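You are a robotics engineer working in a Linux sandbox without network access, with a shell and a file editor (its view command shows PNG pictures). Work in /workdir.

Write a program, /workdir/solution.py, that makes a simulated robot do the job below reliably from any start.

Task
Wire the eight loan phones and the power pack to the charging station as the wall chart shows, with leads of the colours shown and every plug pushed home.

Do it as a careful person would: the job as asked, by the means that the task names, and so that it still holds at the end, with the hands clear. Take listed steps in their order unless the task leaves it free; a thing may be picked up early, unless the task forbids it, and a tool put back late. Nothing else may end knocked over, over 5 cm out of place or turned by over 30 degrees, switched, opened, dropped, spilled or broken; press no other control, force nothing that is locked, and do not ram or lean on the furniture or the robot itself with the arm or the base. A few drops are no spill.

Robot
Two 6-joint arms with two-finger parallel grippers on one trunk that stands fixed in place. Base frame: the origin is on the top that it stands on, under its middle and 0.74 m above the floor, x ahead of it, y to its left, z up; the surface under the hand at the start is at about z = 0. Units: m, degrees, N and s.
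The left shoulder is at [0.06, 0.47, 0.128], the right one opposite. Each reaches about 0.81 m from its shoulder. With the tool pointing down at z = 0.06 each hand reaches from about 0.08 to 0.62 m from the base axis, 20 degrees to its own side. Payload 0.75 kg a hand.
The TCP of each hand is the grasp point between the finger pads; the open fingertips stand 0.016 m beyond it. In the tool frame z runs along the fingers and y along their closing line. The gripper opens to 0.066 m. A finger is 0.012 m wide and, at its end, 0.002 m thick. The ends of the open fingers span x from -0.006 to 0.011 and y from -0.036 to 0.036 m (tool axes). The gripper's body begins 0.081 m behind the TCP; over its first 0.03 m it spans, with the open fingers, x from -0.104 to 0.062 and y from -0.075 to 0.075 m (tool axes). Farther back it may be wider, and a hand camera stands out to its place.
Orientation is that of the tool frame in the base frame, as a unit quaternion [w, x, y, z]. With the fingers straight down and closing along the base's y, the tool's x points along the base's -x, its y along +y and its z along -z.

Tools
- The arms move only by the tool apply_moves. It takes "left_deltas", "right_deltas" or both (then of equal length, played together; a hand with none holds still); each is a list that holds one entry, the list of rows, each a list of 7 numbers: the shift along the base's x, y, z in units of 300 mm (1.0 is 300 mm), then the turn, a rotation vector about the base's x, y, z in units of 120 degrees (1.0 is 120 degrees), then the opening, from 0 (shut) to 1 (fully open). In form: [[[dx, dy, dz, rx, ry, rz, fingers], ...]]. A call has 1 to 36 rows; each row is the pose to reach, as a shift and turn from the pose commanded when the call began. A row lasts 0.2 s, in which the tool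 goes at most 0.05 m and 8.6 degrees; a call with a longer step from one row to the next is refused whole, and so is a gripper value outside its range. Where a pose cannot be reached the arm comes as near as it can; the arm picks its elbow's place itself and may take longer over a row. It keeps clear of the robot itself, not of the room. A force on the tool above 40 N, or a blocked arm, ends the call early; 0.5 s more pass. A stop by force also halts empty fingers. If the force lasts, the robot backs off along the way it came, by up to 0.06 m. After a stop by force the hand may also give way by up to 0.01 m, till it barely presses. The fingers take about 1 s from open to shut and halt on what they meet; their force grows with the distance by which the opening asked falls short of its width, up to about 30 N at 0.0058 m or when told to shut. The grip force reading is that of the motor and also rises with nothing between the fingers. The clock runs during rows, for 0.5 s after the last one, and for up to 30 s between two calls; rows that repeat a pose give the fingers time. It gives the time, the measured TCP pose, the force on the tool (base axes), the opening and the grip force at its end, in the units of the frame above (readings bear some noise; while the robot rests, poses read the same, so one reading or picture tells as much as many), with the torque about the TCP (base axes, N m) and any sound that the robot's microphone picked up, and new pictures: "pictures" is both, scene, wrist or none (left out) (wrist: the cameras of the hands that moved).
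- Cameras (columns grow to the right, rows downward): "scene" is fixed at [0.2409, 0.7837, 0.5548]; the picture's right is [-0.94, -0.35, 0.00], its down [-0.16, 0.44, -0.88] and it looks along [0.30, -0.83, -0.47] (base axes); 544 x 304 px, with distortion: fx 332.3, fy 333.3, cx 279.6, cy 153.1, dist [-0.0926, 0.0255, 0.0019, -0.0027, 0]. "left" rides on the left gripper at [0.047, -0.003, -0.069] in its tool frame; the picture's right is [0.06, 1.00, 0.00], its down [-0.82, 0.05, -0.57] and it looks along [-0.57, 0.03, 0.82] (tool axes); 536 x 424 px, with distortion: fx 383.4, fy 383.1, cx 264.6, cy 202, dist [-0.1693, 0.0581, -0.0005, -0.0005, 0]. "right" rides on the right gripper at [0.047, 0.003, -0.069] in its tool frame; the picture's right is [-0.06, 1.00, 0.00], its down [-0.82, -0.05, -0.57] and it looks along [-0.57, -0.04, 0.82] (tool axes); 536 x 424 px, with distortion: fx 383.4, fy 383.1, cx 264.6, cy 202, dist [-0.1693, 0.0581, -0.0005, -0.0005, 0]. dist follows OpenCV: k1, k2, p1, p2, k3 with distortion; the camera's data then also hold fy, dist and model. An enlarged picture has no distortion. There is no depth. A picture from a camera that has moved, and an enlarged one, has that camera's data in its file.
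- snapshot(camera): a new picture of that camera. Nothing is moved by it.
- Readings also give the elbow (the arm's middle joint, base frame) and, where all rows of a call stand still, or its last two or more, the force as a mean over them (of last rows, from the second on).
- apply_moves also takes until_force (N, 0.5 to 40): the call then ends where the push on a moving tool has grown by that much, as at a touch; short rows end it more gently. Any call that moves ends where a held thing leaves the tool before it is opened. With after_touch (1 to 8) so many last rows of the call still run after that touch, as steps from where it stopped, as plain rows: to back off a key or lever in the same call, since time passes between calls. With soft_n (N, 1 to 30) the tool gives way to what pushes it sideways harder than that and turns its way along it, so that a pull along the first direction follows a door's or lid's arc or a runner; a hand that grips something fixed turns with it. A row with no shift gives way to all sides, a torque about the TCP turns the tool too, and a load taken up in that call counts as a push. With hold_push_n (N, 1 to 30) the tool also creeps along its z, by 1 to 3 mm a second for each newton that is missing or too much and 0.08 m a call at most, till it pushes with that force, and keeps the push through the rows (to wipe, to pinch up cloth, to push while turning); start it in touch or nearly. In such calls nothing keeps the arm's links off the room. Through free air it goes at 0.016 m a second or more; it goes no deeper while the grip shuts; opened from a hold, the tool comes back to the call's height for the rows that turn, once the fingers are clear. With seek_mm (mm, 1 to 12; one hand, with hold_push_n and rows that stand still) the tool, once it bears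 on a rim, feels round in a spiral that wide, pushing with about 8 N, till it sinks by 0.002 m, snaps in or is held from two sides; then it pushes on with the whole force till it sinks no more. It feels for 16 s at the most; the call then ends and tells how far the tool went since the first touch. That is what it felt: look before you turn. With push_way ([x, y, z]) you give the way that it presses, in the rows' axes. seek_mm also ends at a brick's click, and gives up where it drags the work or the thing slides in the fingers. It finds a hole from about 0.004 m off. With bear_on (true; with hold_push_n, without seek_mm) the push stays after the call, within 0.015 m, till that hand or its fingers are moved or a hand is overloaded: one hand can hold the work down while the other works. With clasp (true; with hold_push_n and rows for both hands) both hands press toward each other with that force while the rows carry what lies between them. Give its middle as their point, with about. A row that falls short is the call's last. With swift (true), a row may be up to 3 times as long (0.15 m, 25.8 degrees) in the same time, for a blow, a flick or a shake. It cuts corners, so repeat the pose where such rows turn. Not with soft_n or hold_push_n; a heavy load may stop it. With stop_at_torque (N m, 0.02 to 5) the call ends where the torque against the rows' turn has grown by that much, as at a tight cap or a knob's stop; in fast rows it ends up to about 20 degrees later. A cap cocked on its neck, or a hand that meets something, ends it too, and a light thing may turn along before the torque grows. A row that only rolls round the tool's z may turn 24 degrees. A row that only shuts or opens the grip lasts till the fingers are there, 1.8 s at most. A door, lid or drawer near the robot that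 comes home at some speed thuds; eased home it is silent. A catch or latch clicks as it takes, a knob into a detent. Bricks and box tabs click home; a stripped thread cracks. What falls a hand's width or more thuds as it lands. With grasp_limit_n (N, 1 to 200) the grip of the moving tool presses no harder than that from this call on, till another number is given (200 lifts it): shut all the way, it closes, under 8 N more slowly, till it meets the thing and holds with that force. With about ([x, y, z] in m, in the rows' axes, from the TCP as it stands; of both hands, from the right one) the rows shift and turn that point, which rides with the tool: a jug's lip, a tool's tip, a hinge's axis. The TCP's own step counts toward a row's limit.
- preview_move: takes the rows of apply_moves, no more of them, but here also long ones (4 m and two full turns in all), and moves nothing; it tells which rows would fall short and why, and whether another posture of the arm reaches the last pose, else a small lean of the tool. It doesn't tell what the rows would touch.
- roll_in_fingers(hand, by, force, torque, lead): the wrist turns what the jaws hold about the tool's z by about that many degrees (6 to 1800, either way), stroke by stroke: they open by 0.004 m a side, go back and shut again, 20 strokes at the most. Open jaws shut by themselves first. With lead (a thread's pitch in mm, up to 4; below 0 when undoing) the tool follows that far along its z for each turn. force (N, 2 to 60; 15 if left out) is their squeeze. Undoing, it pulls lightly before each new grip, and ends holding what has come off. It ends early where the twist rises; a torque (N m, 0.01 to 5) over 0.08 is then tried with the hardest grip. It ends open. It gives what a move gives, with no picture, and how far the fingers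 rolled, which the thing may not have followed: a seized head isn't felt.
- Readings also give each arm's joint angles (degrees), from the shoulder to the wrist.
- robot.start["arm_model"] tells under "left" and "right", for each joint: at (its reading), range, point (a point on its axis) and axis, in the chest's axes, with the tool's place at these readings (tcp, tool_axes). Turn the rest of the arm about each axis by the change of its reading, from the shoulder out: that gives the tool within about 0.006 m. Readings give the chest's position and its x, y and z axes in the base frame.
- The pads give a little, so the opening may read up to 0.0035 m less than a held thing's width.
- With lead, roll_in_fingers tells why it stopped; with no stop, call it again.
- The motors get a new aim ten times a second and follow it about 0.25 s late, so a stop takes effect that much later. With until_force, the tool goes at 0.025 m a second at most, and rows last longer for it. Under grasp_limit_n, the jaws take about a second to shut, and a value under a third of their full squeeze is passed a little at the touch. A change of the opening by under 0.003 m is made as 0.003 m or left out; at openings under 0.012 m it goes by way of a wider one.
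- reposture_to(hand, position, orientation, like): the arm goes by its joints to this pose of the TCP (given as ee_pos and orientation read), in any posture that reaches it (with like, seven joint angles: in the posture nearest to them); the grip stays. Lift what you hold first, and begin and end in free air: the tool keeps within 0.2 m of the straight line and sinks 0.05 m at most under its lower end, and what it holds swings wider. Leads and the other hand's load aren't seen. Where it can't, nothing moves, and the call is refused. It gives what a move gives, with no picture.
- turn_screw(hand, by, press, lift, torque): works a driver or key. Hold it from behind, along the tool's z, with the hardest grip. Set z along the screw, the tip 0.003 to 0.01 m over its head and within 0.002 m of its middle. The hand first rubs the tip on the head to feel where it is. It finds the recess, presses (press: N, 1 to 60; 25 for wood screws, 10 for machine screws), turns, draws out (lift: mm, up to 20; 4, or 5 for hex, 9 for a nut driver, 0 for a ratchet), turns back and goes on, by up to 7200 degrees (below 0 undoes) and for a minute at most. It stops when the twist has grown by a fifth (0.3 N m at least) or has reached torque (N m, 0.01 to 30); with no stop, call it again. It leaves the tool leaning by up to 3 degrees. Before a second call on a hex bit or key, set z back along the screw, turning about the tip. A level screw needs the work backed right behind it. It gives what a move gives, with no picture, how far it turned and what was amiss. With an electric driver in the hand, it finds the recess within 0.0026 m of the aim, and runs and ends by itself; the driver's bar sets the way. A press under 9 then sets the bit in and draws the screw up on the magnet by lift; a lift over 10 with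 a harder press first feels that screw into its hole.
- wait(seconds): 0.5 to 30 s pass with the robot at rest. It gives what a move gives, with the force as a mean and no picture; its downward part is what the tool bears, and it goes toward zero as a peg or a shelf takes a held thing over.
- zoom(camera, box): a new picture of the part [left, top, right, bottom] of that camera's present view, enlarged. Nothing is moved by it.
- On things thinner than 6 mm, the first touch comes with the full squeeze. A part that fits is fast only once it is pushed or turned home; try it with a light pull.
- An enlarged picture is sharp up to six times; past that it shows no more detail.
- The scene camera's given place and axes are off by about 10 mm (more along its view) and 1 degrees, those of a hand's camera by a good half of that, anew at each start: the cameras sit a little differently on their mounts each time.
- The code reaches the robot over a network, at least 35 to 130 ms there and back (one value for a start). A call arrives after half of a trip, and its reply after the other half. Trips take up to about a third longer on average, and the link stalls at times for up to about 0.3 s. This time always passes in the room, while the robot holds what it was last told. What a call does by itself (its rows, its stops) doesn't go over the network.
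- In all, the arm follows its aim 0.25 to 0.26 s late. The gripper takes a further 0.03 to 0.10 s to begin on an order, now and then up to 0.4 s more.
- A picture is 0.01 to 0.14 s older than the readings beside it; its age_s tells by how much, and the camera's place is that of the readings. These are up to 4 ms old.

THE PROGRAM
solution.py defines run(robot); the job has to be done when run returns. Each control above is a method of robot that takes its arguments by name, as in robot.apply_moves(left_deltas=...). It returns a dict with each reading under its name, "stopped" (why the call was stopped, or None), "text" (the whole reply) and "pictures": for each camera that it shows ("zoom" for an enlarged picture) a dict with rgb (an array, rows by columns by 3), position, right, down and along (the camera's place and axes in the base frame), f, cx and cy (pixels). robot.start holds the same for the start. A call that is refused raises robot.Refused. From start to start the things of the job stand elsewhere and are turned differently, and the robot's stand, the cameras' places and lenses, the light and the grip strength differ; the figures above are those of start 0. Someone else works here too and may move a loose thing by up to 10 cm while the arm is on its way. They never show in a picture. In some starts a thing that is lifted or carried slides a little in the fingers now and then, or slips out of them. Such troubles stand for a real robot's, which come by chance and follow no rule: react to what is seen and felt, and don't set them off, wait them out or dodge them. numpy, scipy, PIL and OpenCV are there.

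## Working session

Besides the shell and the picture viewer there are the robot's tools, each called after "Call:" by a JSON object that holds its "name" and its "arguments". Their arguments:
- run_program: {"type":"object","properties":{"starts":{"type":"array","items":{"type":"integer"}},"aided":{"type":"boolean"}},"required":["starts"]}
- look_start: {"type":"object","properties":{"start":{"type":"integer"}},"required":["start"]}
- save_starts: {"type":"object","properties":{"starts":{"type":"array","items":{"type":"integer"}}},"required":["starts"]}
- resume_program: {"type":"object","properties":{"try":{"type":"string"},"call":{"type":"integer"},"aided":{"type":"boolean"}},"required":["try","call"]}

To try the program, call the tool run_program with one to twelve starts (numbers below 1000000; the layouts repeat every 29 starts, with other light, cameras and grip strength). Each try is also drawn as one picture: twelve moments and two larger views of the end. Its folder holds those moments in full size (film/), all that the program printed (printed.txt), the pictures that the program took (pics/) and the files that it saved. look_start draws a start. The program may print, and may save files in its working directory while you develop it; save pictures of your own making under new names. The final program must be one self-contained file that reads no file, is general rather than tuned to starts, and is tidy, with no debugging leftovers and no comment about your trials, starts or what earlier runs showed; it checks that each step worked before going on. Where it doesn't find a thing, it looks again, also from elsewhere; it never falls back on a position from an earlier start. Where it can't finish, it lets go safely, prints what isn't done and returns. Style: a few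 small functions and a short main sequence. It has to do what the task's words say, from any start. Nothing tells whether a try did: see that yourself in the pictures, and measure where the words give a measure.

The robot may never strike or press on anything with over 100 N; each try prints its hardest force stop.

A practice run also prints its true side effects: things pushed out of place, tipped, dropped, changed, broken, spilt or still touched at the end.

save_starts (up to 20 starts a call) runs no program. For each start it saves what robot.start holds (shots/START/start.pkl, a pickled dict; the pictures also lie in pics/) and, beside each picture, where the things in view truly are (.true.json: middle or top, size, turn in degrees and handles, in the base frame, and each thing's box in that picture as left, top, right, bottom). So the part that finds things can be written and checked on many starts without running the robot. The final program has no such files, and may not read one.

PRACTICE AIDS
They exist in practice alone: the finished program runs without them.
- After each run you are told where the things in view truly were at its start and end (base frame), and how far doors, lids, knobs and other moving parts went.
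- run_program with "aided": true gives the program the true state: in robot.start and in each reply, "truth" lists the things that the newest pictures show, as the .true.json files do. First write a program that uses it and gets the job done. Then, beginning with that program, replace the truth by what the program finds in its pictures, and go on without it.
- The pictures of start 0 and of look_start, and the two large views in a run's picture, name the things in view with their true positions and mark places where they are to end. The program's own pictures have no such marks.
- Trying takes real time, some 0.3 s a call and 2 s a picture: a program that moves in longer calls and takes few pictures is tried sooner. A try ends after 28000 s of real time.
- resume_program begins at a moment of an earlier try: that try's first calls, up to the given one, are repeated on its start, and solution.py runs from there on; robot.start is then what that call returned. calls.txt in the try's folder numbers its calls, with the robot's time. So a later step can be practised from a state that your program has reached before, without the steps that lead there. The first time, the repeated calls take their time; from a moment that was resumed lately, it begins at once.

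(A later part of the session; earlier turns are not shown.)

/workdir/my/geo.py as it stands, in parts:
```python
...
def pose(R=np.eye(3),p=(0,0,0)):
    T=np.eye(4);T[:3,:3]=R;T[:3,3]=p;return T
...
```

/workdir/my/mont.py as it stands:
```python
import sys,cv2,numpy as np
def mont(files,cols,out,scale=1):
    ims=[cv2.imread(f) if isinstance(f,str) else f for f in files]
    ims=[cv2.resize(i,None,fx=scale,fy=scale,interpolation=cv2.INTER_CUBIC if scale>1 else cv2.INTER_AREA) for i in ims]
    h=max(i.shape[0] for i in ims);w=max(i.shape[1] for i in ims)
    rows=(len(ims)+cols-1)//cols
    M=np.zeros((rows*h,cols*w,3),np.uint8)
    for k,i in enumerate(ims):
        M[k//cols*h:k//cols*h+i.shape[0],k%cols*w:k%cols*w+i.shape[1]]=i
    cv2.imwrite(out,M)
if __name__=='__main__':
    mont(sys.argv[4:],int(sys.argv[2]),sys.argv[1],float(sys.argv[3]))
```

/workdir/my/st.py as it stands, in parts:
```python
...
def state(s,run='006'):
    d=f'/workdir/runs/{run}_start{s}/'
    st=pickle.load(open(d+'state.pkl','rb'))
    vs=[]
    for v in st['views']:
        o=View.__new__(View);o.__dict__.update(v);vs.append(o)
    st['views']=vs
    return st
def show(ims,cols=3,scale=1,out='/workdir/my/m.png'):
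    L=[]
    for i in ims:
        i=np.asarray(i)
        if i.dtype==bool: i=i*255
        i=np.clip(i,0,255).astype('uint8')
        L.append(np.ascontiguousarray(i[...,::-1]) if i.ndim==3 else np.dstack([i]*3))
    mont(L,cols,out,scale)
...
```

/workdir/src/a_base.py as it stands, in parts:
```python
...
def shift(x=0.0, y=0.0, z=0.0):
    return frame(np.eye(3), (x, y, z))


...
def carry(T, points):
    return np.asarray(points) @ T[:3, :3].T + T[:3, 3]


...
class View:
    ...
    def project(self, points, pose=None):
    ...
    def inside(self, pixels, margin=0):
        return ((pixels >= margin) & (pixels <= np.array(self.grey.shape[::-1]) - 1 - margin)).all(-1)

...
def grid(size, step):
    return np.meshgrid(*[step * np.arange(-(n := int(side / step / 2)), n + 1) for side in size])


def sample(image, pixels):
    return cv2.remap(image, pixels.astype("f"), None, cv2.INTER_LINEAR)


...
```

```bash
cd /workdir && ls && ls src my && cat src/a_base.py src/b_arm.py
```

```text
my
pics
runs
shots
solution.py
src
start0
my:
D.pkl
F.pkl
S.pkl
__pycache__
all.pkl
ba0.pkl
ba0.py
ba1.pkl
ba1.py
ba2.pkl
ba2.py
ba3.py
cal.pkl
cal2.py
coarse.py
dev.py
feat.py
fit1.py
fit2.py
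fit3.py
fit4.py
geo.py
hz.py
id.py
id2.py
id3.py
kin.py
lay.py
m.png
m2.png
mont.py
obs.pkl
obs2.pkl
pl.py
src_v1
st.py
t1.py
tips.py
track.py
trk.pkl

src:
a_base.py
b_arm.py
c_station.py
d_plugs.py
import itertools

import cv2
import numpy as np
from numpy.linalg import inv, norm
from scipy import ndimage
from scipy.optimize import linear_sum_assignment
from scipy.spatial.transform import Rotation

MM, DEG = 0.001, np.pi / 180


# ---------------------------------------------------------------- geometry

def frame(rotation, position):
    T = np.eye(4)
    T[:3, :3], T[:3, 3] = rotation, position
    return T


def shift(x=0.0, y=0.0, z=0.0):
    return frame(np.eye(3), (x, y, z))


def twist(v):
    """The pose with translation v[:3] and rotation vector v[3:]."""
    return frame(cv2.Rodrigues(np.array(v[3:6], float))[0], v[:3])


def turn(x=0.0, y=0.0, z=0.0):
    return twist((0, 0, 0, x, y, z))


def gap(A, B):
    """Shift and rotation vector, in base axes, that take pose A to pose B."""
    return np.r_[B[:3, 3] - A[:3, 3], Rotation.from_matrix(B[:3, :3] @ A[:3, :3].T).as_rotvec()]


def moved(A, step):
    return frame(twist(step)[:3, :3] @ A[:3, :3], A[:3, 3] + step[:3])


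def carry(T, points):
    return np.asarray(points) @ T[:3, :3].T + T[:3, 3]


def heading(T):
    return np.arctan2(T[1, 0], T[0, 0])


def hand(pitch):
    """Fingers down and closing along y, their tips leaning ahead by pitch."""
    return turn(y=np.pi - pitch)


def solve(residual, x, sigma, scales):
    """Robust Gauss-Newton fit with a zero-mean prior; gives the estimate and its covariance."""
    x, sigma = np.array(x, float), np.asarray(sigma, float)
    for scale in scales:
        r = residual(x)
        J = np.array([residual(x + d) - r for d in np.diag(sigma * 1e-3)]).T * 1e3
        weight = 1 / (1 + (r / scale) ** 2)
        spread = inv(J.T @ (J * weight[:, None]) + np.eye(len(x)))
        x -= sigma * (spread @ (J.T @ (weight * r) + x / sigma))
    return x, spread * np.outer(sigma, sigma)


# ---------------------------------------------------------------- pictures

LYING = frame([[0, -1, 0], [-1, 0, 0], [0, 0, -1]], (0, 0, 0))    # picture axes on a level face
UPRIGHT = frame([[0, 0, 1], [-1, 0, 0], [0, -1, 0]], (0, 0, 0))   # and on one that faces the robot


def told_pose(picture):
    axes = np.c_[picture["right"], picture["down"], picture["along"]]
    return frame(Rotation.from_matrix(axes).as_matrix(), picture["position"])


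class View:
    """A hand camera's picture, with its lens and its pose in the base frame."""

    def __init__(self, arm, picture):
        self.arm, self.q, self.width, self.rgb = arm, arm.q, arm.width, picture["rgb"].astype("f")
        self.grey = self.rgb.mean(2)
        self.focal = np.array([picture["f"], picture.get("fy", picture["f"])])
        self.centre = np.array([picture["cx"], picture["cy"]])
        self.lens = picture.get("dist", np.zeros(5))
        self.tool = arm.tool
        self.pose = self.tool @ arm.camera

    def project(self, points, pose=None):
        k1, k2, p1, p2, _ = self.lens
        local = carry(inv(self.pose if pose is None else pose), points)
        depth = np.maximum(local[..., 2], MM)
        x, y = local[..., 0] / depth, local[..., 1] / depth
        r = np.minimum(x * x + y * y, 1.5)
        gain = 1 + r * (k1 + r * k2) + 2 * (p1 * y + p2 * x) * (r < 1.5)
        return np.stack([x * gain + p2 * r, y * gain + p1 * r], -1) * self.focal + self.centre

    def inside(self, pixels, margin=0):
        return ((pixels >= margin) & (pixels <= np.array(self.grey.shape[::-1]) - 1 - margin)).all(-1)

    def flat(self, image, plane, size, step):
        """The image as it lies on the x-y plane of a pose, over size around its origin."""
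        u, v = grid(size, step)
        return sample(image, self.project(carry(plane, np.stack([u, v, 0 * u], -1))))


def grid(size, step):
    return np.meshgrid(*[step * np.arange(-(n := int(side / step / 2)), n + 1) for side in size])


def sample(image, pixels):
    return cv2.remap(image, pixels.astype("f"), None, cv2.INTER_LINEAR)


def block(u, v, width, height):
    step = u[0, 1] - u[0, 0]
    return np.clip((width / 2 - abs(u)) / step + 0.5, 0, 1) * np.clip((height / 2 - abs(v)) / step + 0.5, 0, 1)


def disc(u, v, width):
    return np.clip((width / 2 - np.hypot(u, v)) / (u[0, 1] - u[0, 0]) + 0.5, 0, 1)


def lettering(u, v, text, width, height, stroke=17):
    page = np.zeros((200, 100 + 110 * len(text)), np.uint8)
    for i, letter in enumerate(text):
        cv2.putText(page, letter, (40 + 110 * i, 150), cv2.FONT_HERSHEY_SIMPLEX, 4, 1, stroke)
    x, y, w, h = cv2.boundingRect(page)
    page = cv2.GaussianBlur(page.astype("f"), (0, 0), 0.6 * (u[0, 1] - u[0, 0]) * h / height)
    return sample(page, np.stack([x + w * (0.5 + u / width), y + h * (0.5 + v / height)], -1))


def correlate(patch, pattern):
    grain = np.random.default_rng(0).random(patch.shape, "f")   # keeps blank areas from matching
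    return cv2.matchTemplate(patch + 2 * grain, cv2.GaussianBlur(pattern.astype("f"), (0, 0), 0.7), cv2.TM_CCOEFF_NORMED)


def spot(view, plane, mark, reach):
    """Where on a plane, within reach of its origin, a mark shows, and how well it matches."""
    size, draw = mark
    if not view.inside(view.project(plane[:3, 3])):
        return None, 0
    step = max(0.8 * norm(plane[:3, 3] - view.pose[:3, 3]) / view.focal[0], 0.15 * MM)
    patch = view.flat(view.grey, plane, np.array(size) * MM + 2 * reach + 4 * step, step)
    score = correlate(patch, draw(*grid(size, step / MM)))
    row, col = np.unravel_index(score.argmax(), score.shape)
    if not (0 < row < len(score) - 1 and 0 < col < score.shape[1] - 1):
        return None, 0
    top = [(a - c) / (2 * (a - 2 * b + c)) for a, b, c in (score[row, col - 1:col + 2], score[row - 1:row + 2, col])]
    u, v = (np.add((col, row), top) - np.array(score.shape[::-1]) // 2) * step
    return carry(plane, (u, v, 0)), score[row, col]


# ---------------------------------------------------------------- arms

OPEN = 66 * MM
FINGERTIP = np.array([8.6 * MM, OPEN / 2, 15.3 * MM])   # an open finger's corner on the camera's side
STIFFNESS = np.array([150.0, 130.0, 250.0, 40.0, 65.0, 40.0])   # of the joints, N m per radian


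class Trouble(Exception):
    """A step did not work."""


class Arm:
    """Kinematics, calibration and state of one arm; q are the joint angles as the motors read them."""

    def __init__(self, name, start):
        model, joints = start["arm_model"][name], [0, 1, 3, 4, 5, 6]
        chest = frame(np.transpose(start["chest axes"]), start["chest position"])
        self.name, self.side = name, 1 if name == "left" else -1
        self.zero = np.radians(model["at"])[joints]
        self.limits = np.radians(model["range"])[joints]
        self.points = carry(chest, np.array(model["point"])[joints])
        self.axes = [chest[:3, :3] @ axis / norm(axis) for axis in np.array(model["axis"])[joints]]
        self.tip = chest @ frame(Rotation.from_matrix(np.transpose(model["tool_axes"])).as_matrix(), model["tcp"])
        self.read(start)
        self.aim = self.q + self.strain
        self.mount = inv(self.forward(self.q)[0]) @ told_pose(start["pictures"][name])
        self.stand, self.sights, self.fingertips, self.opening = np.eye(4), [], None, OPEN
        self.correct(np.zeros(18))

    def correct(self, error):
        self.error, self.offsets = error, error[:6]
        self.camera, self.base = self.mount @ twist(error[6:12]), self.stand @ twist(error[12:])

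    def forward(self, q):
        """The tool's pose, and each joint's place and axis, in the robot's frame."""
        T, points, axes = np.eye(4), [], []
        for point, axis, angle in zip(self.points, self.axes, q - self.zero):
            points.append(T[:3, :3] @ point + T[:3, 3])
            axes.append(T[:3, :3] @ axis)
            R = cv2.Rodrigues(axis * angle)[0]
            T = T @ frame(R, point - R @ point)
        return T @ self.tip, np.array(points), np.array(axes)

    def jacobian(self, q):
        T, points, axes = self.forward(q)
        return T, np.vstack([np.cross(axes, T[:3, 3] - points).T, axes.T])

    def inverse(self, pose, q):
        """The readings, near q, at which the tool truly has this pose; None where it is out of reach."""
        pose = inv(self.base) @ pose
        for _ in range(25):
            T, J = self.jacobian(q + self.offsets)
            miss = gap(T, pose)
            if abs(miss).max() < 1e-5:
                return q if ((q > self.limits[:, 0] + 3 * DEG) & (q < self.limits[:, 1] - 3 * DEG)).all() else None
            step = np.linalg.solve(J.T @ J + 1e-6 * np.eye(6), J.T @ miss)
            q = q + step * min(1, 0.4 / abs(step).max())
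        return None

    def sag(self, q):
        """How far the joints give under the part of the arm's weight that the motors do not make up for."""
        T, points, axes = self.forward(q)
        loads = (points[2], 2, 0.67), (points[4], 3, 2.87), (T[:3, 3], 6, 1.73)   # place, joints before it, newtons
        return sum(-load * np.cross(axes, place - points)[:, 2] * (np.arange(6) < n) for place, n, load in loads) / STIFFNESS

    def play(self, q):
        """How far friction lets each joint trail its aim."""
        return np.array([0.14, 0.28, 0.44, 0.11, 0.22, 0.08]) * DEG + [0, 0.85, 0, 0, 0, 0] * abs(self.sag(q))

    def follow(self, told):
        T, J = self.jacobian(self.q)
        weight = np.array([10, 10, 10, 1, 1, 1]) ** 2   # the position is told more finely than the angles
        self.q = self.q + np.linalg.solve(J.T * weight @ J + 0.1 * np.eye(6), J.T * weight @ gap(T, told))

    def read(self, reply):
        get = lambda key: np.array(reply[f"{self.name}_{key}"], float)
        self.q = np.radians(np.delete(get("joint angles"), 2))
        self.follow(frame(Rotation.from_quat(np.roll(get("orientation"), -1)).as_matrix(), get("ee_pos")))
        self.width, self.force = float(get("width")), get("ft_force")
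        _, points, axes = self.forward(self.q)
        torque = np.r_[np.cross(axes[:3], points[4] - points[:3]) @ self.force, axes[3:] @ get("moment")]
        self.strain = 0.3 * self.sag(self.q) - torque / STIFFNESS

    def tool_at(self, q):
        return self.base @ self.forward(q + self.offsets)[0]

    @property
    def tool(self):
        return self.tool_at(self.q)

    def course(self, poses, pace):
        """Joint angles, one set a row, that lead the tool through the poses."""
        course, q, here = [], self.q, self.tool
        for pose in poses:
            way = gap(here, pose)
            rows = int(max(norm(way[:3]) / pace, norm(way[3:]) / (5.5 * DEG))) + 1
            for row in range(1, rows + 1):
                q = self.inverse(moved(here, way * row / rows), q)
                if q is None:
                    raise Trouble(f"out of the {self.name} arm's reach")
                course.append(q)
            here = pose
        return course

    def ahead(self, course):
        """Aims that run ahead of a course by as much as the joints will trail."""
        return [q + self.play(q) * np.clip((q - last) / (0.03 * DEG), -1, 1) for last, q in zip([self.q] + course, course)]

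    def rows(self, aims):
        start, *poses = [self.forward(aim - self.sag(aim))[0] for aim in [self.aim] + aims]
        scale = np.repeat([0.3, 120 * DEG], 3)
        return [[[*map(float, gap(start, pose) / scale), float(self.opening / OPEN)] for pose in poses]]


class Rig:
    """Both arms and their cameras."""

    def __init__(self, robot):
        self.robot = robot
        self.arms = self.left, self.right = Arm("left", robot.start), Arm("right", robot.start)

    def send(self, aims, **options):
        """Plays each arm's list of joint aims; tells whether all of them ran."""
        length = max(map(len, aims.values()))
        for first in range(0, length, 36):
            part = {arm: (rows + rows[-1:] * length)[first:min(first + 36, length)] for arm, rows in aims.items()}
            reply = self.robot.apply_moves(**{f"{arm.name}_deltas": arm.rows(rows) for arm, rows in part.items()}, **options)
            cut = bool(reply["stopped"]) or "out of reach" in reply["text"]
            for arm in self.arms:
                arm.read(reply)
                arm.aim = arm.q + arm.strain if cut else part.get(arm, [arm.aim])[-1]
            self.reply = reply
            if cut:
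                return False
        return True

    def move(self, paths, pace=26 * MM):
        """Leads the tools through their poses and leaves the joints unstrained, so that they do not creep."""
        courses = {arm: arm.course(poses, pace) for arm, poses in paths.items()}
        aims = {arm: arm.ahead(course) for arm, course in courses.items()}
        return self.send({arm: aims[arm] + aims[arm][-1:] + course[-1:] for arm, course in courses.items()})

    def settle(self, arm, pose, tolerance, tries=4):
        """Brings the tool to a nearby pose in free air, learning from each miss."""
        for _ in range(tries):
            if (abs(gap(arm.tool, pose)[:3]) < tolerance).all():
                return
            if self.move({arm: [pose]}, 8 * MM):
                arm.aim = (arm.aim + arm.q) / 2

    def grip(self, arm, opening, **options):
        arm.opening = opening
        self.send({arm: [arm.aim]}, **options)

    def look(self, arm, box=None):
        if box is None:
            picture = self.robot.snapshot(camera=arm.name)["pictures"][arm.name]
        else:
            picture = self.robot.zoom(camera=arm.name, box=[int(side) for side in box])["pictures"]["zoom"]
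        arm.follow(told_pose(picture) @ inv(arm.mount))
        return View(arm, picture)
```

```bash
cd /workdir && cat src/c_station.py src/d_plugs.py
```

```text
# ---------------------------------------------------------------- the station, and calibrating the arms on it
# All poses are in the station's frame: origin on the table under port 5, x into the station, y to the left.

BAYS = range(1, 9)
PORT = (19, 11), lambda u, v: -block(u, v, 13.2, 5.6)
SOCKET = (16, 9), lambda u, v: 0.4 * block(u, v, 10.9, 5.1) - 1.4 * block(u, v, 9.5, 3.7)
JACK = (14, 12), lambda u, v: -disc(u, v, 6.5)
VOLTS = (18, 8), lambda u, v: -lettering(u, v, "5V", 13.2, 6, 12)
LABEL = (39, 25), lambda u, v: block(u, v, 30, 15.5) - 0.35 * block(u, v, 25, 8)


def numeral(bay):
    return (23, 23), lambda u, v: lettering(u, v, str(bay), 12, 17.5)


def at_bay(bay, x, y, z):
    return shift(x * MM, ((5 - bay) * 68 + y) * MM, z * MM)


def port_pose(bay):
    return at_bay(bay, 0, 0, 28)


def phone_pose(bay):
    return at_bay(bay, 49.95, 0, 67.6)


DC_IN = at_bay(8, 0, -58, 28)
MARKS = [(DC_IN @ UPRIGHT, JACK)] + [mark for bay in BAYS for mark in (
    (port_pose(bay) @ UPRIGHT, PORT), (phone_pose(bay) @ UPRIGHT, SOCKET),
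    (at_bay(bay, 0.43, 0.66, 10.25) @ UPRIGHT, VOLTS), (at_bay(bay, 90.45, 0, 75.2) @ LYING, LABEL))]


def fit_camera(view, prior, points, pixels, sigma, scale):
    """Moves a view's pose so that the points fall on their pixels; gives the misses and the covariance."""
    miss = lambda x: (view.project(points, prior @ twist(x)) - pixels).ravel() / 0.3
    x, spread = solve(miss, gap(np.eye(4), inv(prior) @ view.pose), sigma, np.geomspace(scale * 8, scale, 6))
    view.pose = prior @ twist(x)
    return norm(miss(x).reshape(-1, 2), axis=1) * 0.3, spread


def find_numerals(view):
    """Sets a view's pose, and its arm's stand, roughly by the row of numerals on the station's top."""
    step, best = 1.25 * MM, (0, None)
    patterns = [numeral(bay)[1](*grid((23, 23), step / MM)) for bay in BAYS]
    for yaw in np.arange(-20, 21, 4) * DEG:
        plane = shift(0.42, 0, 0.046) @ turn(z=yaw) @ LYING
        patch = view.flat(view.grey, plane, (1.0, 0.5), step)
        votes = sum(np.roll(ndimage.maximum_filter(np.maximum(correlate(patch, pattern) - 0.5, 0), (9, 15)),
                            round((5 - bay) * 68 * MM / step), 1) for bay, pattern in zip(BAYS, patterns))
        votes = cv2.GaussianBlur(votes, (0, 0), 2)
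        if votes.max() > best[0]:
            v, u = (np.unravel_index(votes.argmax(), votes.shape) - np.array(votes.shape) // 2) * step
            best = votes.max(), plane @ shift(u, v) @ inv(LYING) @ shift(-0.0136, 0, -0.046)
    if best[0] < 0.45:
        return False
    view.pose, view.arm.stand = inv(best[1]) @ view.pose, inv(best[1])
    planes = {bay: at_bay(bay, 13.6, 0.3, 46) @ LYING for bay in BAYS}
    seen = [(planes[bay][:3, 3], view.project(point)) for bay in BAYS
            for point, score in [spot(view, planes[bay], numeral(bay), 14 * MM)] if score > 0.6]
    if len(seen) >= 2:
        fit_camera(view, view.pose, *map(np.array, zip(*seen)), [0.004] * 3 + [0.005] * 3, 10)
    return len(seen) >= 2


def sight_station(view, reaches):
    """Finds the camera's pose from the station's marks and adds it to the arm's sights."""
    prior = view.pose
    for reach in reaches:
        seen = [(plane[:3, 3], view.project(point)) for plane, mark in MARKS
                for point, score in [spot(view, plane, mark, reach * MM)] if score > 0.62]
        if len(seen) < 5:
            return False
        miss, spread = fit_camera(view, prior, *map(np.array, zip(*seen)), [0.01] * 3 + [0.05] * 3, reach / 2)
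    if (miss < 1).sum() < max(5, 0.6 * len(seen)):
        return False
    spread = spread + np.diag([0.25 * MM] * 3 + [0.05 * DEG] * 3) ** 2
    view.arm.sights.append((view.q, view.pose, inv(np.linalg.cholesky(spread))))
    return True


def sight_fingertips(views):
    """Finds the corners of the open fingers, which stay dark in all views of one camera."""
    light = np.max([view.grey / np.percentile(view.grey, 90) for view in views], 0)
    parts, corners = ndimage.label(ndimage.binary_opening(light < 0.55))[0], []
    for side, edge in ((1, parts[:, 0]), (-1, parts[:, -1])):
        v, u = np.nonzero(parts == np.bincount(edge)[1:].argmax() + 1)
        tip = (side * u - v).argmax()
        corners.append((u[tip], v[tip]))
    corners = cv2.cornerSubPix(np.minimum(light, 0.8), np.float32(corners), (9, 9), (2, 2), (3, 20, 0.01))
    views[0].arm.fingertips = views[0], corners


def calibrate(arm):
    """Fits the joint offsets, the camera's mount and the arm's base to all that its camera has seen."""
    def misses(error):
        arm.correct(error)
        parts = [weight @ gap(np.eye(4), inv(arm.tool_at(q) @ arm.camera) @ seen) for q, seen, weight in arm.sights]
        if arm.fingertips:
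            view, corners = arm.fingertips
            parts += list((view.project([FINGERTIP * (1, -1, 1), FINGERTIP], arm.camera) - corners) / 0.7)
        return np.concatenate(parts)

    sigma = np.r_[np.array([1, 1, 1, 3, 2, 3]) * DEG, [5 * MM] * 3, [0.6 * DEG] * 3, 0.2, 0.2, 3 * MM, 0.004, 0.004, 0.3]
    arm.correct(solve(misses, arm.error, sigma, [100, 10, 3])[0])


def find_station(rig):
    for x, y, pitch in ((0.24, 0.15, 0), (0.3, 0.13, 10), (0.2, 0.2, -10)):
        rig.move({arm: [shift(x, arm.side * y, 0.19) @ hand(pitch * DEG)] for arm in rig.arms if not arm.sights})
        for arm in rig.arms:
            if not arm.sights and find_numerals(view := rig.look(arm)) and sight_station(view, (12, 5, 2)):
                calibrate(arm)
        if all(arm.sights for arm in rig.arms):
            return
    raise Trouble("the charging station was not found")


def survey_station(rig):
    """Finds the station and calibrates both arms by looking at it from several sides."""
    find_station(rig)
    views = []
    for x, y_left, y_right, z, yaw, pitch, roll in (
            (-70, 230, -50, 135, -22, 5, 8), (-110, 240, -70, 85, 0, 30, 0), (-60, 170, -150, 125, 22, 25, -10),
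            (-85, 40, -240, 75, 0, 18, 0), (-170, 30, -250, 65, 20, 20, 0), (-80, 90, -200, 140, 15, 30, 12),
            (-80, 140, -140, 80, -20, 0, 0), (-170, 280, -40, 65, -25, 20, 0), (-160, 200, -180, 65, 5, 25, 0)):
        rig.move({arm: [shift(x * MM, y * MM, z * MM) @ turn(z=yaw * DEG) @ turn(x=roll * DEG) @ hand(pitch * DEG)]
                  for arm, y in zip(rig.arms, (y_left, y_right))})
        for arm in rig.arms:
            views.append(rig.look(arm))
            if sight_station(views[-1], (10, 4, 2)):
                calibrate(arm)
    for arm in rig.arms:
        sight_fingertips([view for view in views if view.arm is arm])
        calibrate(arm)


# ---------------------------------------------------------------- plugs
# A plug's frame: origin on its axis where the metal pin leaves the body, x along the pin.

class Kind:
    def __init__(self, name, body, pin, radius=1.3):
        self.name, self.body, self.pin = name, np.array(body) * MM, np.array(pin) * MM
        signs = np.array(list(itertools.product((-1, 1), repeat=3)))
        ways = np.array([way / norm(way) for way in itertools.product((0, 1, 2), repeat=3) if max(way) == 2])
        corners = signs[:, None] * (self.body / 2 + radius * MM * (ways - 1))
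        self.middle = np.array([-self.body[0] / 2, 0, 0])
        self.solid = corners.reshape(-1, 3) + self.middle


WIDE = Kind("wide", (25, 16, 8.5), (9, 12, 4.5))
NARROW = Kind("narrow", (23, 12.4, 7), (6.6, 8.3, 2.5))


def tone(rgb, colour):
    """An image in which leads of this colour are lighter than all around them."""
    r, g, b = np.moveaxis(rgb, -1, 0)
    return {"red": r - g, "white": np.minimum(g, b), "black": -r}[colour]


def outline(view, pose, solid, count=72):
    """Points of a convex solid that lie along its outline in a view, and the outline's normals there."""
    pixels = view.project(carry(pose, solid))
    hull = cv2.convexHull(pixels.astype("f"), returnPoints=False).ravel()
    hull = np.r_[hull, hull[0]]
    sides = np.diff(pixels[hull], axis=0)
    run = np.r_[0, norm(sides, axis=1).cumsum()]
    at = (np.arange(count) + 0.5) * run[-1] / count
    sides = sides[np.searchsorted(run, at) - 1]
    return np.array([np.interp(at, run, c) for c in solid[hull].T]).T, sides[:, ::-1] * (1, -1) / norm(sides, axis=1)[:, None]


def fit_outline(view, colour, kind, prior, sigma, reaches):
    """Moves a plug's pose till its body's outline lies on the edges in a view; also gives the share that does."""
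    image, x = tone(view.rgb, colour), np.zeros(6)
    unit = view.focal[0] * MM / norm(prior[:3, 3] - view.pose[:3, 3])   # pixels to the millimetre
    for reach in reaches:
        points, normals = outline(view, prior @ twist(x), kind.solid)
        pixels = view.project(carry(prior @ twist(x), points))
        steps = np.arange(-reach, reach, 0.04)
        profiles = sample(image, pixels[:, None] + unit * steps[:, None] * normals[:, None])
        fall = -ndimage.gaussian_filter1d(profiles, 5, axis=1, order=1) / 0.04
        found, sharp = steps[fall.argmax(1)], (fall.max(1) > 15) & view.inside(pixels, reach * unit)
        miss = lambda x: (((view.project(carry(prior @ twist(x), points)) - pixels) * normals).sum(1) / unit - found) * sharp / 0.15
        x = solve(miss, x, sigma, reach * np.array([3, 1.5, 1]))[0]
    return prior @ twist(x), (sharp & (abs(miss(x)) < 2.5)).mean()
```

```bash
cd /workdir && cat solution.py my/dev.py my/st.py; ls runs
```

```text
import sys;sys.path.insert(0,'/workdir/my')
from dev import *;load(globals())

def run(robot):
    robot=Rec(robot);views=[];poses=[];f=open('out.txt','w')
    try:
        rig,st=thaw(globals(),robot,'015_start0');a=rig.left;U=np.repeat([MM,DEG],3);held=st['held']
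        a.aim=a.q+a.strain
        goal=port_pose(3)@shift(-.009+.0019,.0003,-.0017)
        P=lambda x,y,z:goal@shift(x*MM,y*MM,z*MM)@inv(held)
        def push(q,F):
            T,J=a.jacobian(q+a.offsets);tip=T@held;f=tip[:3,0]*F
            return J.T@np.r_[f,np.cross(tip[:3,3]-T[:3,3],f)]/STIFFNESS
        rng=np.random.default_rng(0);bias=np.zeros(2)
        for i in range(36):
            want=rng.uniform(-1,1,2);y,z=want+bias
            c=a.course([P(-4,y,z)],.01);aims=a.ahead(c+[a.inverse(P(x,y,z),a.q) for x in (-4.5,-2.5,-1,.5)])
            aims+=[aims[-1]+push(a.q,F) for F in (2.5,5)]
            rig.send({a:aims});g=gap(goal,a.tool@held)/U
            if g[0]<.8: bias+=.25*(want-g[1:3])
            print(want,bias,g,file=f)
        rig.move({a:[P(-6,0,0),P(-30,0,10)]},.008);a0=a.aim
        for i in range(14):
            a.aim=a.aim+np.array([0,0,0,0,.1,0])*DEG;m=a.aim-a.sag(a.aim);T=a.forward(m)[0]
            r=robot.reposture_to(hand='left',position=list(map(float,T[:3,3])),orientation=list(map(float,np.roll(Rotation.from_matrix(T[:3,:3]).as_quat(),1))),like=list(map(float,np.insert(m/DEG,2,0))))
            a.read(r);print(r['time_s'],(a.aim-a0)/DEG,(a.q-a0)/DEG,a.strain/DEG,file=f)
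    except Exception: traceback.print_exc(file=sys.stdout)
    robot.save();f.close()
import sys,glob,pickle,time,os,traceback
import numpy as np
def load(g,files=None):
    for f in files or sorted(glob.glob('/workdir/src/*.py')):
        exec(compile(open(f).read(),f,'exec'),g)
    np.set_printoptions(precision=2,suppress=True,linewidth=200)
class Rec:
    """records all calls"""
    def __init__(s,robot): s.r=robot;s.start=robot.start;s.Refused=robot.Refused;s.log=[('start',{},robot.start)];s.t0=time.time()
    def __getattr__(s,n):
        def f(**k):
            t=time.time();r=getattr(s.r,n)(**k);r["real"]=time.time()-t;s.log.append((n,k,r))
            odd=[l for l in r['text'].split('\n') if not l.startswith(('left_','right_','chest','time_s','left joints','right joints','stops so far')) and 'times; it has' not in l and l.strip() and l.strip()!='taken']
            if odd: print('   [%d]'%(len(s.log)-1),n,odd)
            return r
        return f
    def save(s):
        pickle.dump(s.log,open('log.pkl','wb'));print('real',round(time.time()-s.t0),'cpu',round(time.process_time()))
class Replay:
    class Refused(Exception): pass
    def __init__(s,f): s.log=pickle.load(open(f,'rb'));s.start=s.log[0][2];s.i=0
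    def __getattr__(s,n):
        def f(**k):
            s.i+=1;assert s.log[s.i][0]==n,(s.i,n,s.log[s.i][0]);return s.log[s.i][2]
        return f
def keep(views,name='views.pkl',**more):
    pickle.dump(dict(views=[dict(v.__dict__,arm=v.arm.name,rgb=v.rgb.astype('uint8'),grey=None) for v in views],**more),open(name,'wb'))
def freeze(rig,name='state.pkl',**more):
    arms=[]
    for a in rig.arms:
        d=dict(a.__dict__)
        if d.get('fingertips'): d['fingertips']=({k:v for k,v in d['fingertips'][0].__dict__.items() if k in('focal','centre','lens')},d['fingertips'][1])
        arms.append(d)
    n=len(rig.robot.log)-1+getattr(rig,'n0',0)
    pickle.dump(dict(arms=arms,n=n,**more),open(name,'wb'));print('frozen',name,'at call',n)
def thaw(g,robot,d,name='state.pkl'):
    st=pickle.load(open(f'/workdir/runs/{d}/{name}','rb'))
    rig=g['Rig'].__new__(g['Rig']);rig.robot=robot;rig.n0=st['n'];arms=[]
    for x in st['arms']:
        a=g['Arm'].__new__(g['Arm']);a.__dict__.update(x);arms.append(a)
        if a.fingertips: v=g['View'].__new__(g['View']);v.__dict__.update(a.fingertips[0]);a.fingertips=v,a.fingertips[1]
    rig.arms=rig.left,rig.right=tuple(arms)
    return rig,st
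import sys;sys.path.insert(0,'/workdir/my')
from dev import *;load(globals())
from mont import mont
def state(s,run='006'):
    d=f'/workdir/runs/{run}_start{s}/'
    st=pickle.load(open(d+'state.pkl','rb'))
    vs=[]
    for v in st['views']:
        o=View.__new__(View);o.__dict__.update(v);vs.append(o)
    st['views']=vs
    return st
def show(ims,cols=3,scale=1,out='/workdir/my/m.png'):
    L=[]
    for i in ims:
        i=np.asarray(i)
        if i.dtype==bool: i=i*255
        i=np.clip(i,0,255).astype('uint8')
        L.append(np.ascontiguousarray(i[...,::-1]) if i.ndim==3 else np.dstack([i]*3))
    mont(L,cols,out,scale)
def kept(d,name='views.pkl'):
    st=pickle.load(open(f'/workdir/runs/{d}/{name}','rb'));vs=[]
    for v in st['views']:
        o=View.__new__(View);o.__dict__.update(v);o.rgb=o.rgb.astype('f');o.grey=o.rgb.mean(2);vs.append(o)
    st['views']=vs
    return st
def wire(img,view,T,lo,hi,col=(0,255,0),k=1):
    P=np.array(list(itertools.product(*zip(lo,hi))))*MM
    px=(view.project(carry(T,P))+0.5)*k-0.5
    for i in range(8):
        for b in (1,2,4):
            if not i&b: cv2.line(img,tuple((px[i]*16).astype(int)),tuple((px[i|b]*16).astype(int)),col,1,cv2.LINE_AA,4)
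    return img
def u8(v): return np.ascontiguousarray(v.rgb.astype('uint8'))
def draw(im,v,pose,kind,col=(0,255,0)):
    P,N=outline(v,pose,kind.solid)
    for p in v.project(carry(pose,P)): cv2.circle(im,tuple((p*16).astype(int)),16,col,-1,cv2.LINE_AA,4)
    l,w,h=kind.pin/MM
    return wire(im,v,pose,(0,-w/2,-h/2),(l,w/2,h/2),col)
002_start1
004_start0
005_start0
005_start29
005_start58
006_start0
006_start1
006_start16
006_start20
006_start22
006_start26
006_start3
006_start4
006_start5
006_start6
006_start7
006_start8
007_start0
008_start0
009_start0
010_start0
011_start16
011_start21
011_start5
011_start8
012_start0
012_start21
012_start22
012_start7
013_start0
014_start0
015_start0
016_start0
017_start0
```

```bash
cd /workdir && cat my/mont.py && cat > my/t1.py <<'E'
from st import *
st=state(0)
show([v.rgb for v in st['views']],3,1)
E
cd my && python t1.py
```

```text
import sys,cv2,numpy as np
def mont(files,cols,out,scale=1):
    ims=[cv2.imread(f) if isinstance(f,str) else f for f in files]
    ims=[cv2.resize(i,None,fx=scale,fy=scale,interpolation=cv2.INTER_CUBIC if scale>1 else cv2.INTER_AREA) for i in ims]
    h=max(i.shape[0] for i in ims);w=max(i.shape[1] for i in ims)
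    rows=(len(ims)+cols-1)//cols
    M=np.zeros((rows*h,cols*w,3),np.uint8)
    for k,i in enumerate(ims):
        M[k//cols*h:k//cols*h+i.shape[0],k%cols*w:k%cols*w+i.shape[1]]=i
    cv2.imwrite(out,M)
if __name__=='__main__':
    mont(sys.argv[4:],int(sys.argv[2]),sys.argv[1],float(sys.argv[3]))
```

View /workdir/my/m.png

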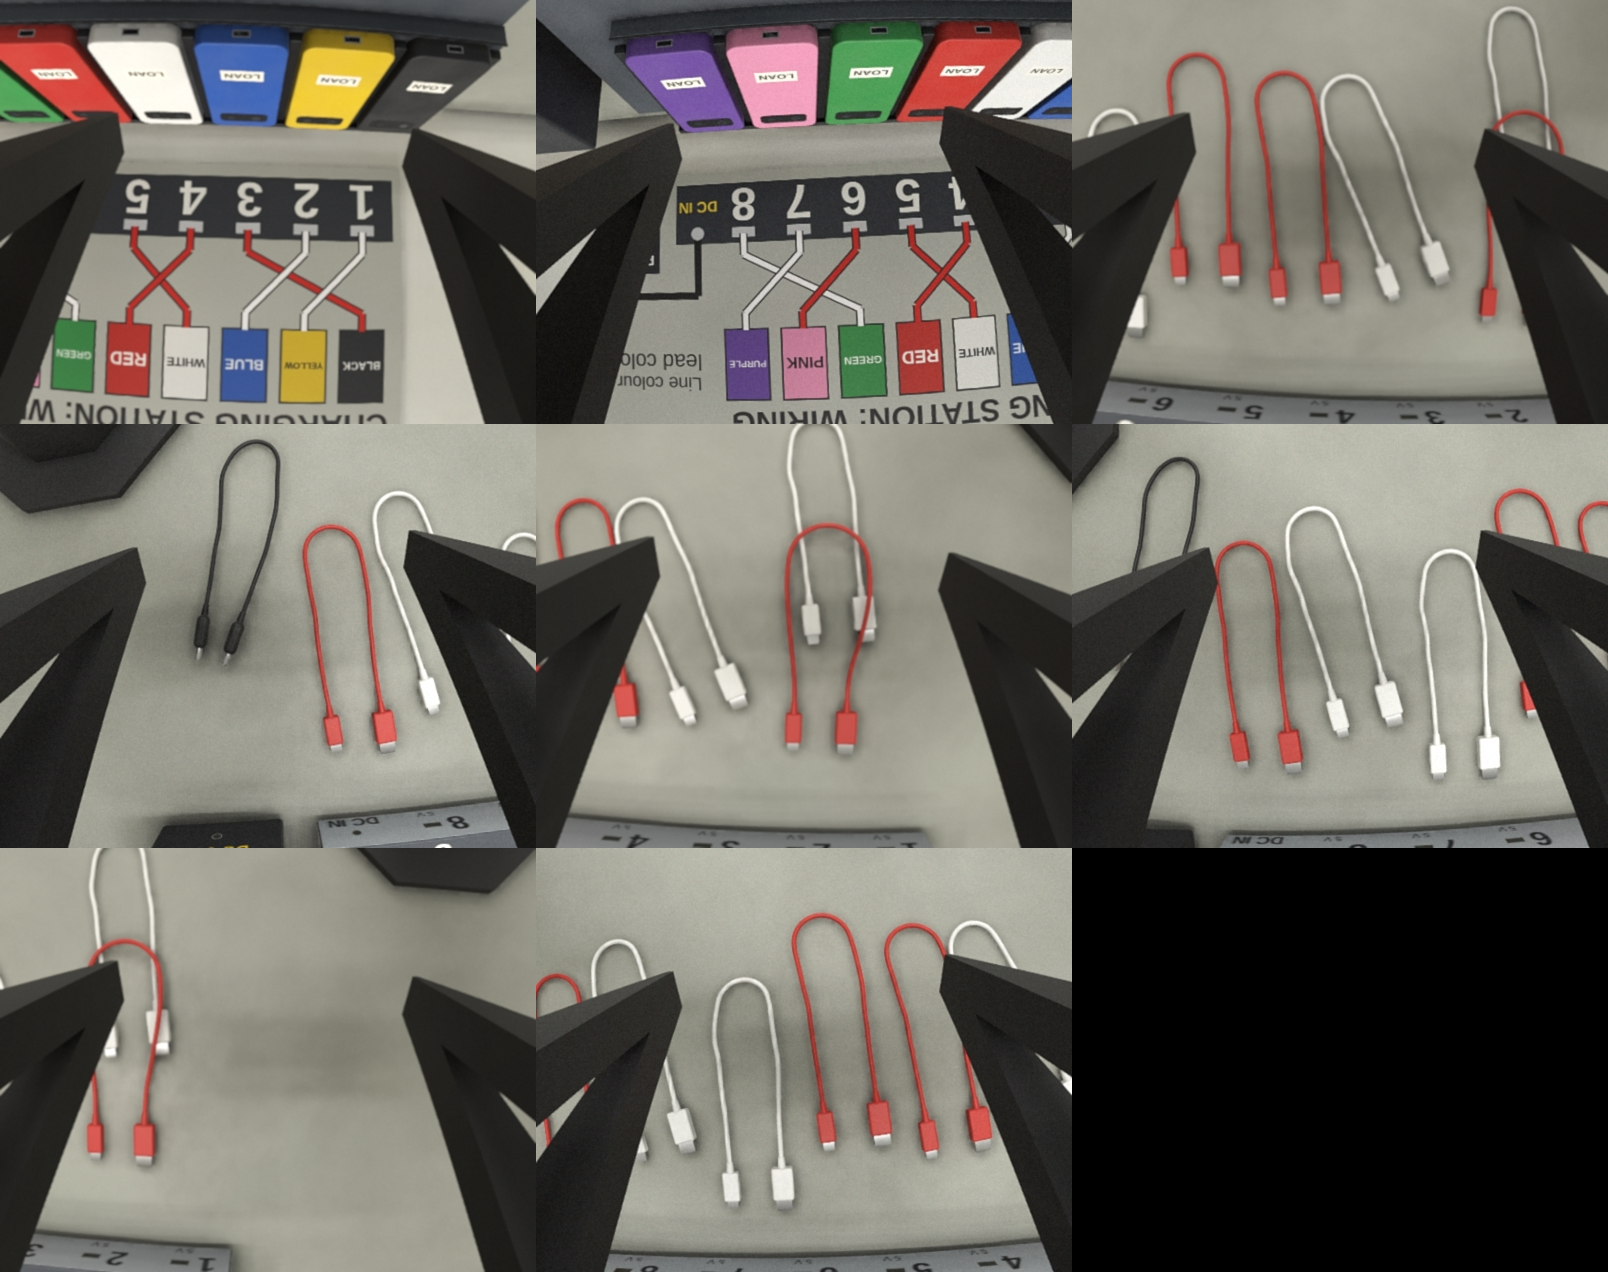

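View /workdir/start0/pics/000_scene.png

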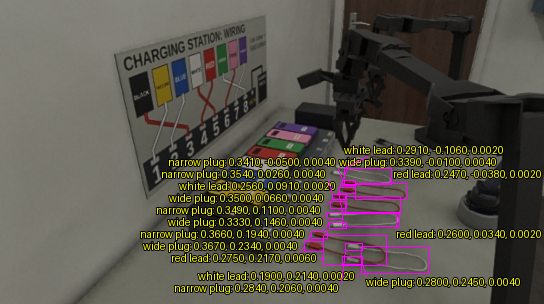

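```bash
cd /workdir && cat >> my/st.py <<'E'
def old(s):
    """overhead+chart views of run 006 in the station frame"""
    st=state(s);W=shift(0,0,.0042)@inv(st['station'])
    for v in st['views']: v.pose=W@v.pose;v.rgb=v.rgb.astype('f')
    return st['views']
E
cat > my/t1.py <<'E'
from st import *
ims=[]
for s in (1,3,4,5,6,7,8,16,20,22,26,0):
    vs=old(s)[2:]
    if s==1: print([ (v.pose[:3,3],v.pose[:3,2]) for v in vs], vs[0].__dict__.keys())
    pl=shift(-.17,-.03,.006)@LYING
    u,w=grid((.9,.42),.001);P=carry(pl,np.stack([u,w,0*u],-1))
    px=[v.project(P) for v in vs]
    d=np.array([abs(p[...,0]-268)+1000*~v.inside(p) for p,v in zip(px,vs)]).argmin(0)
    im=np.array([sample(v.rgb,p) for v,p in zip(vs,px)])
    ims.append(np.take_along_axis(im,d[None,...,None],0)[0])
show(ims,3,.72)
E
cd my && python t1.py
```

```text
[(array([-0.16,  0.06,  0.29]), array([-0.01,  0.05, -1.  ])), (array([-0.16, -0.31,  0.3 ]), array([ 0.  , -0.03, -1.  ])), (array([-0.16,  0.19,  0.3 ]), array([-0.01,  0.04, -1.  ])), (array([-0.16, -0.18,  0.29]), array([-0.01, -0.03, -1.  ])), (array([-0.16,  0.32,  0.3 ]), array([-0.  ,  0.03, -1.  ])), (array([-0.16, -0.05,  0.29]), array([ 0.01, -0.03, -1.  ]))] dict_keys(['arm', 'q', 'width', 'rgb', 'grey', 'focal', 'centre', 'lens', 'tool', 'pose'])
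```

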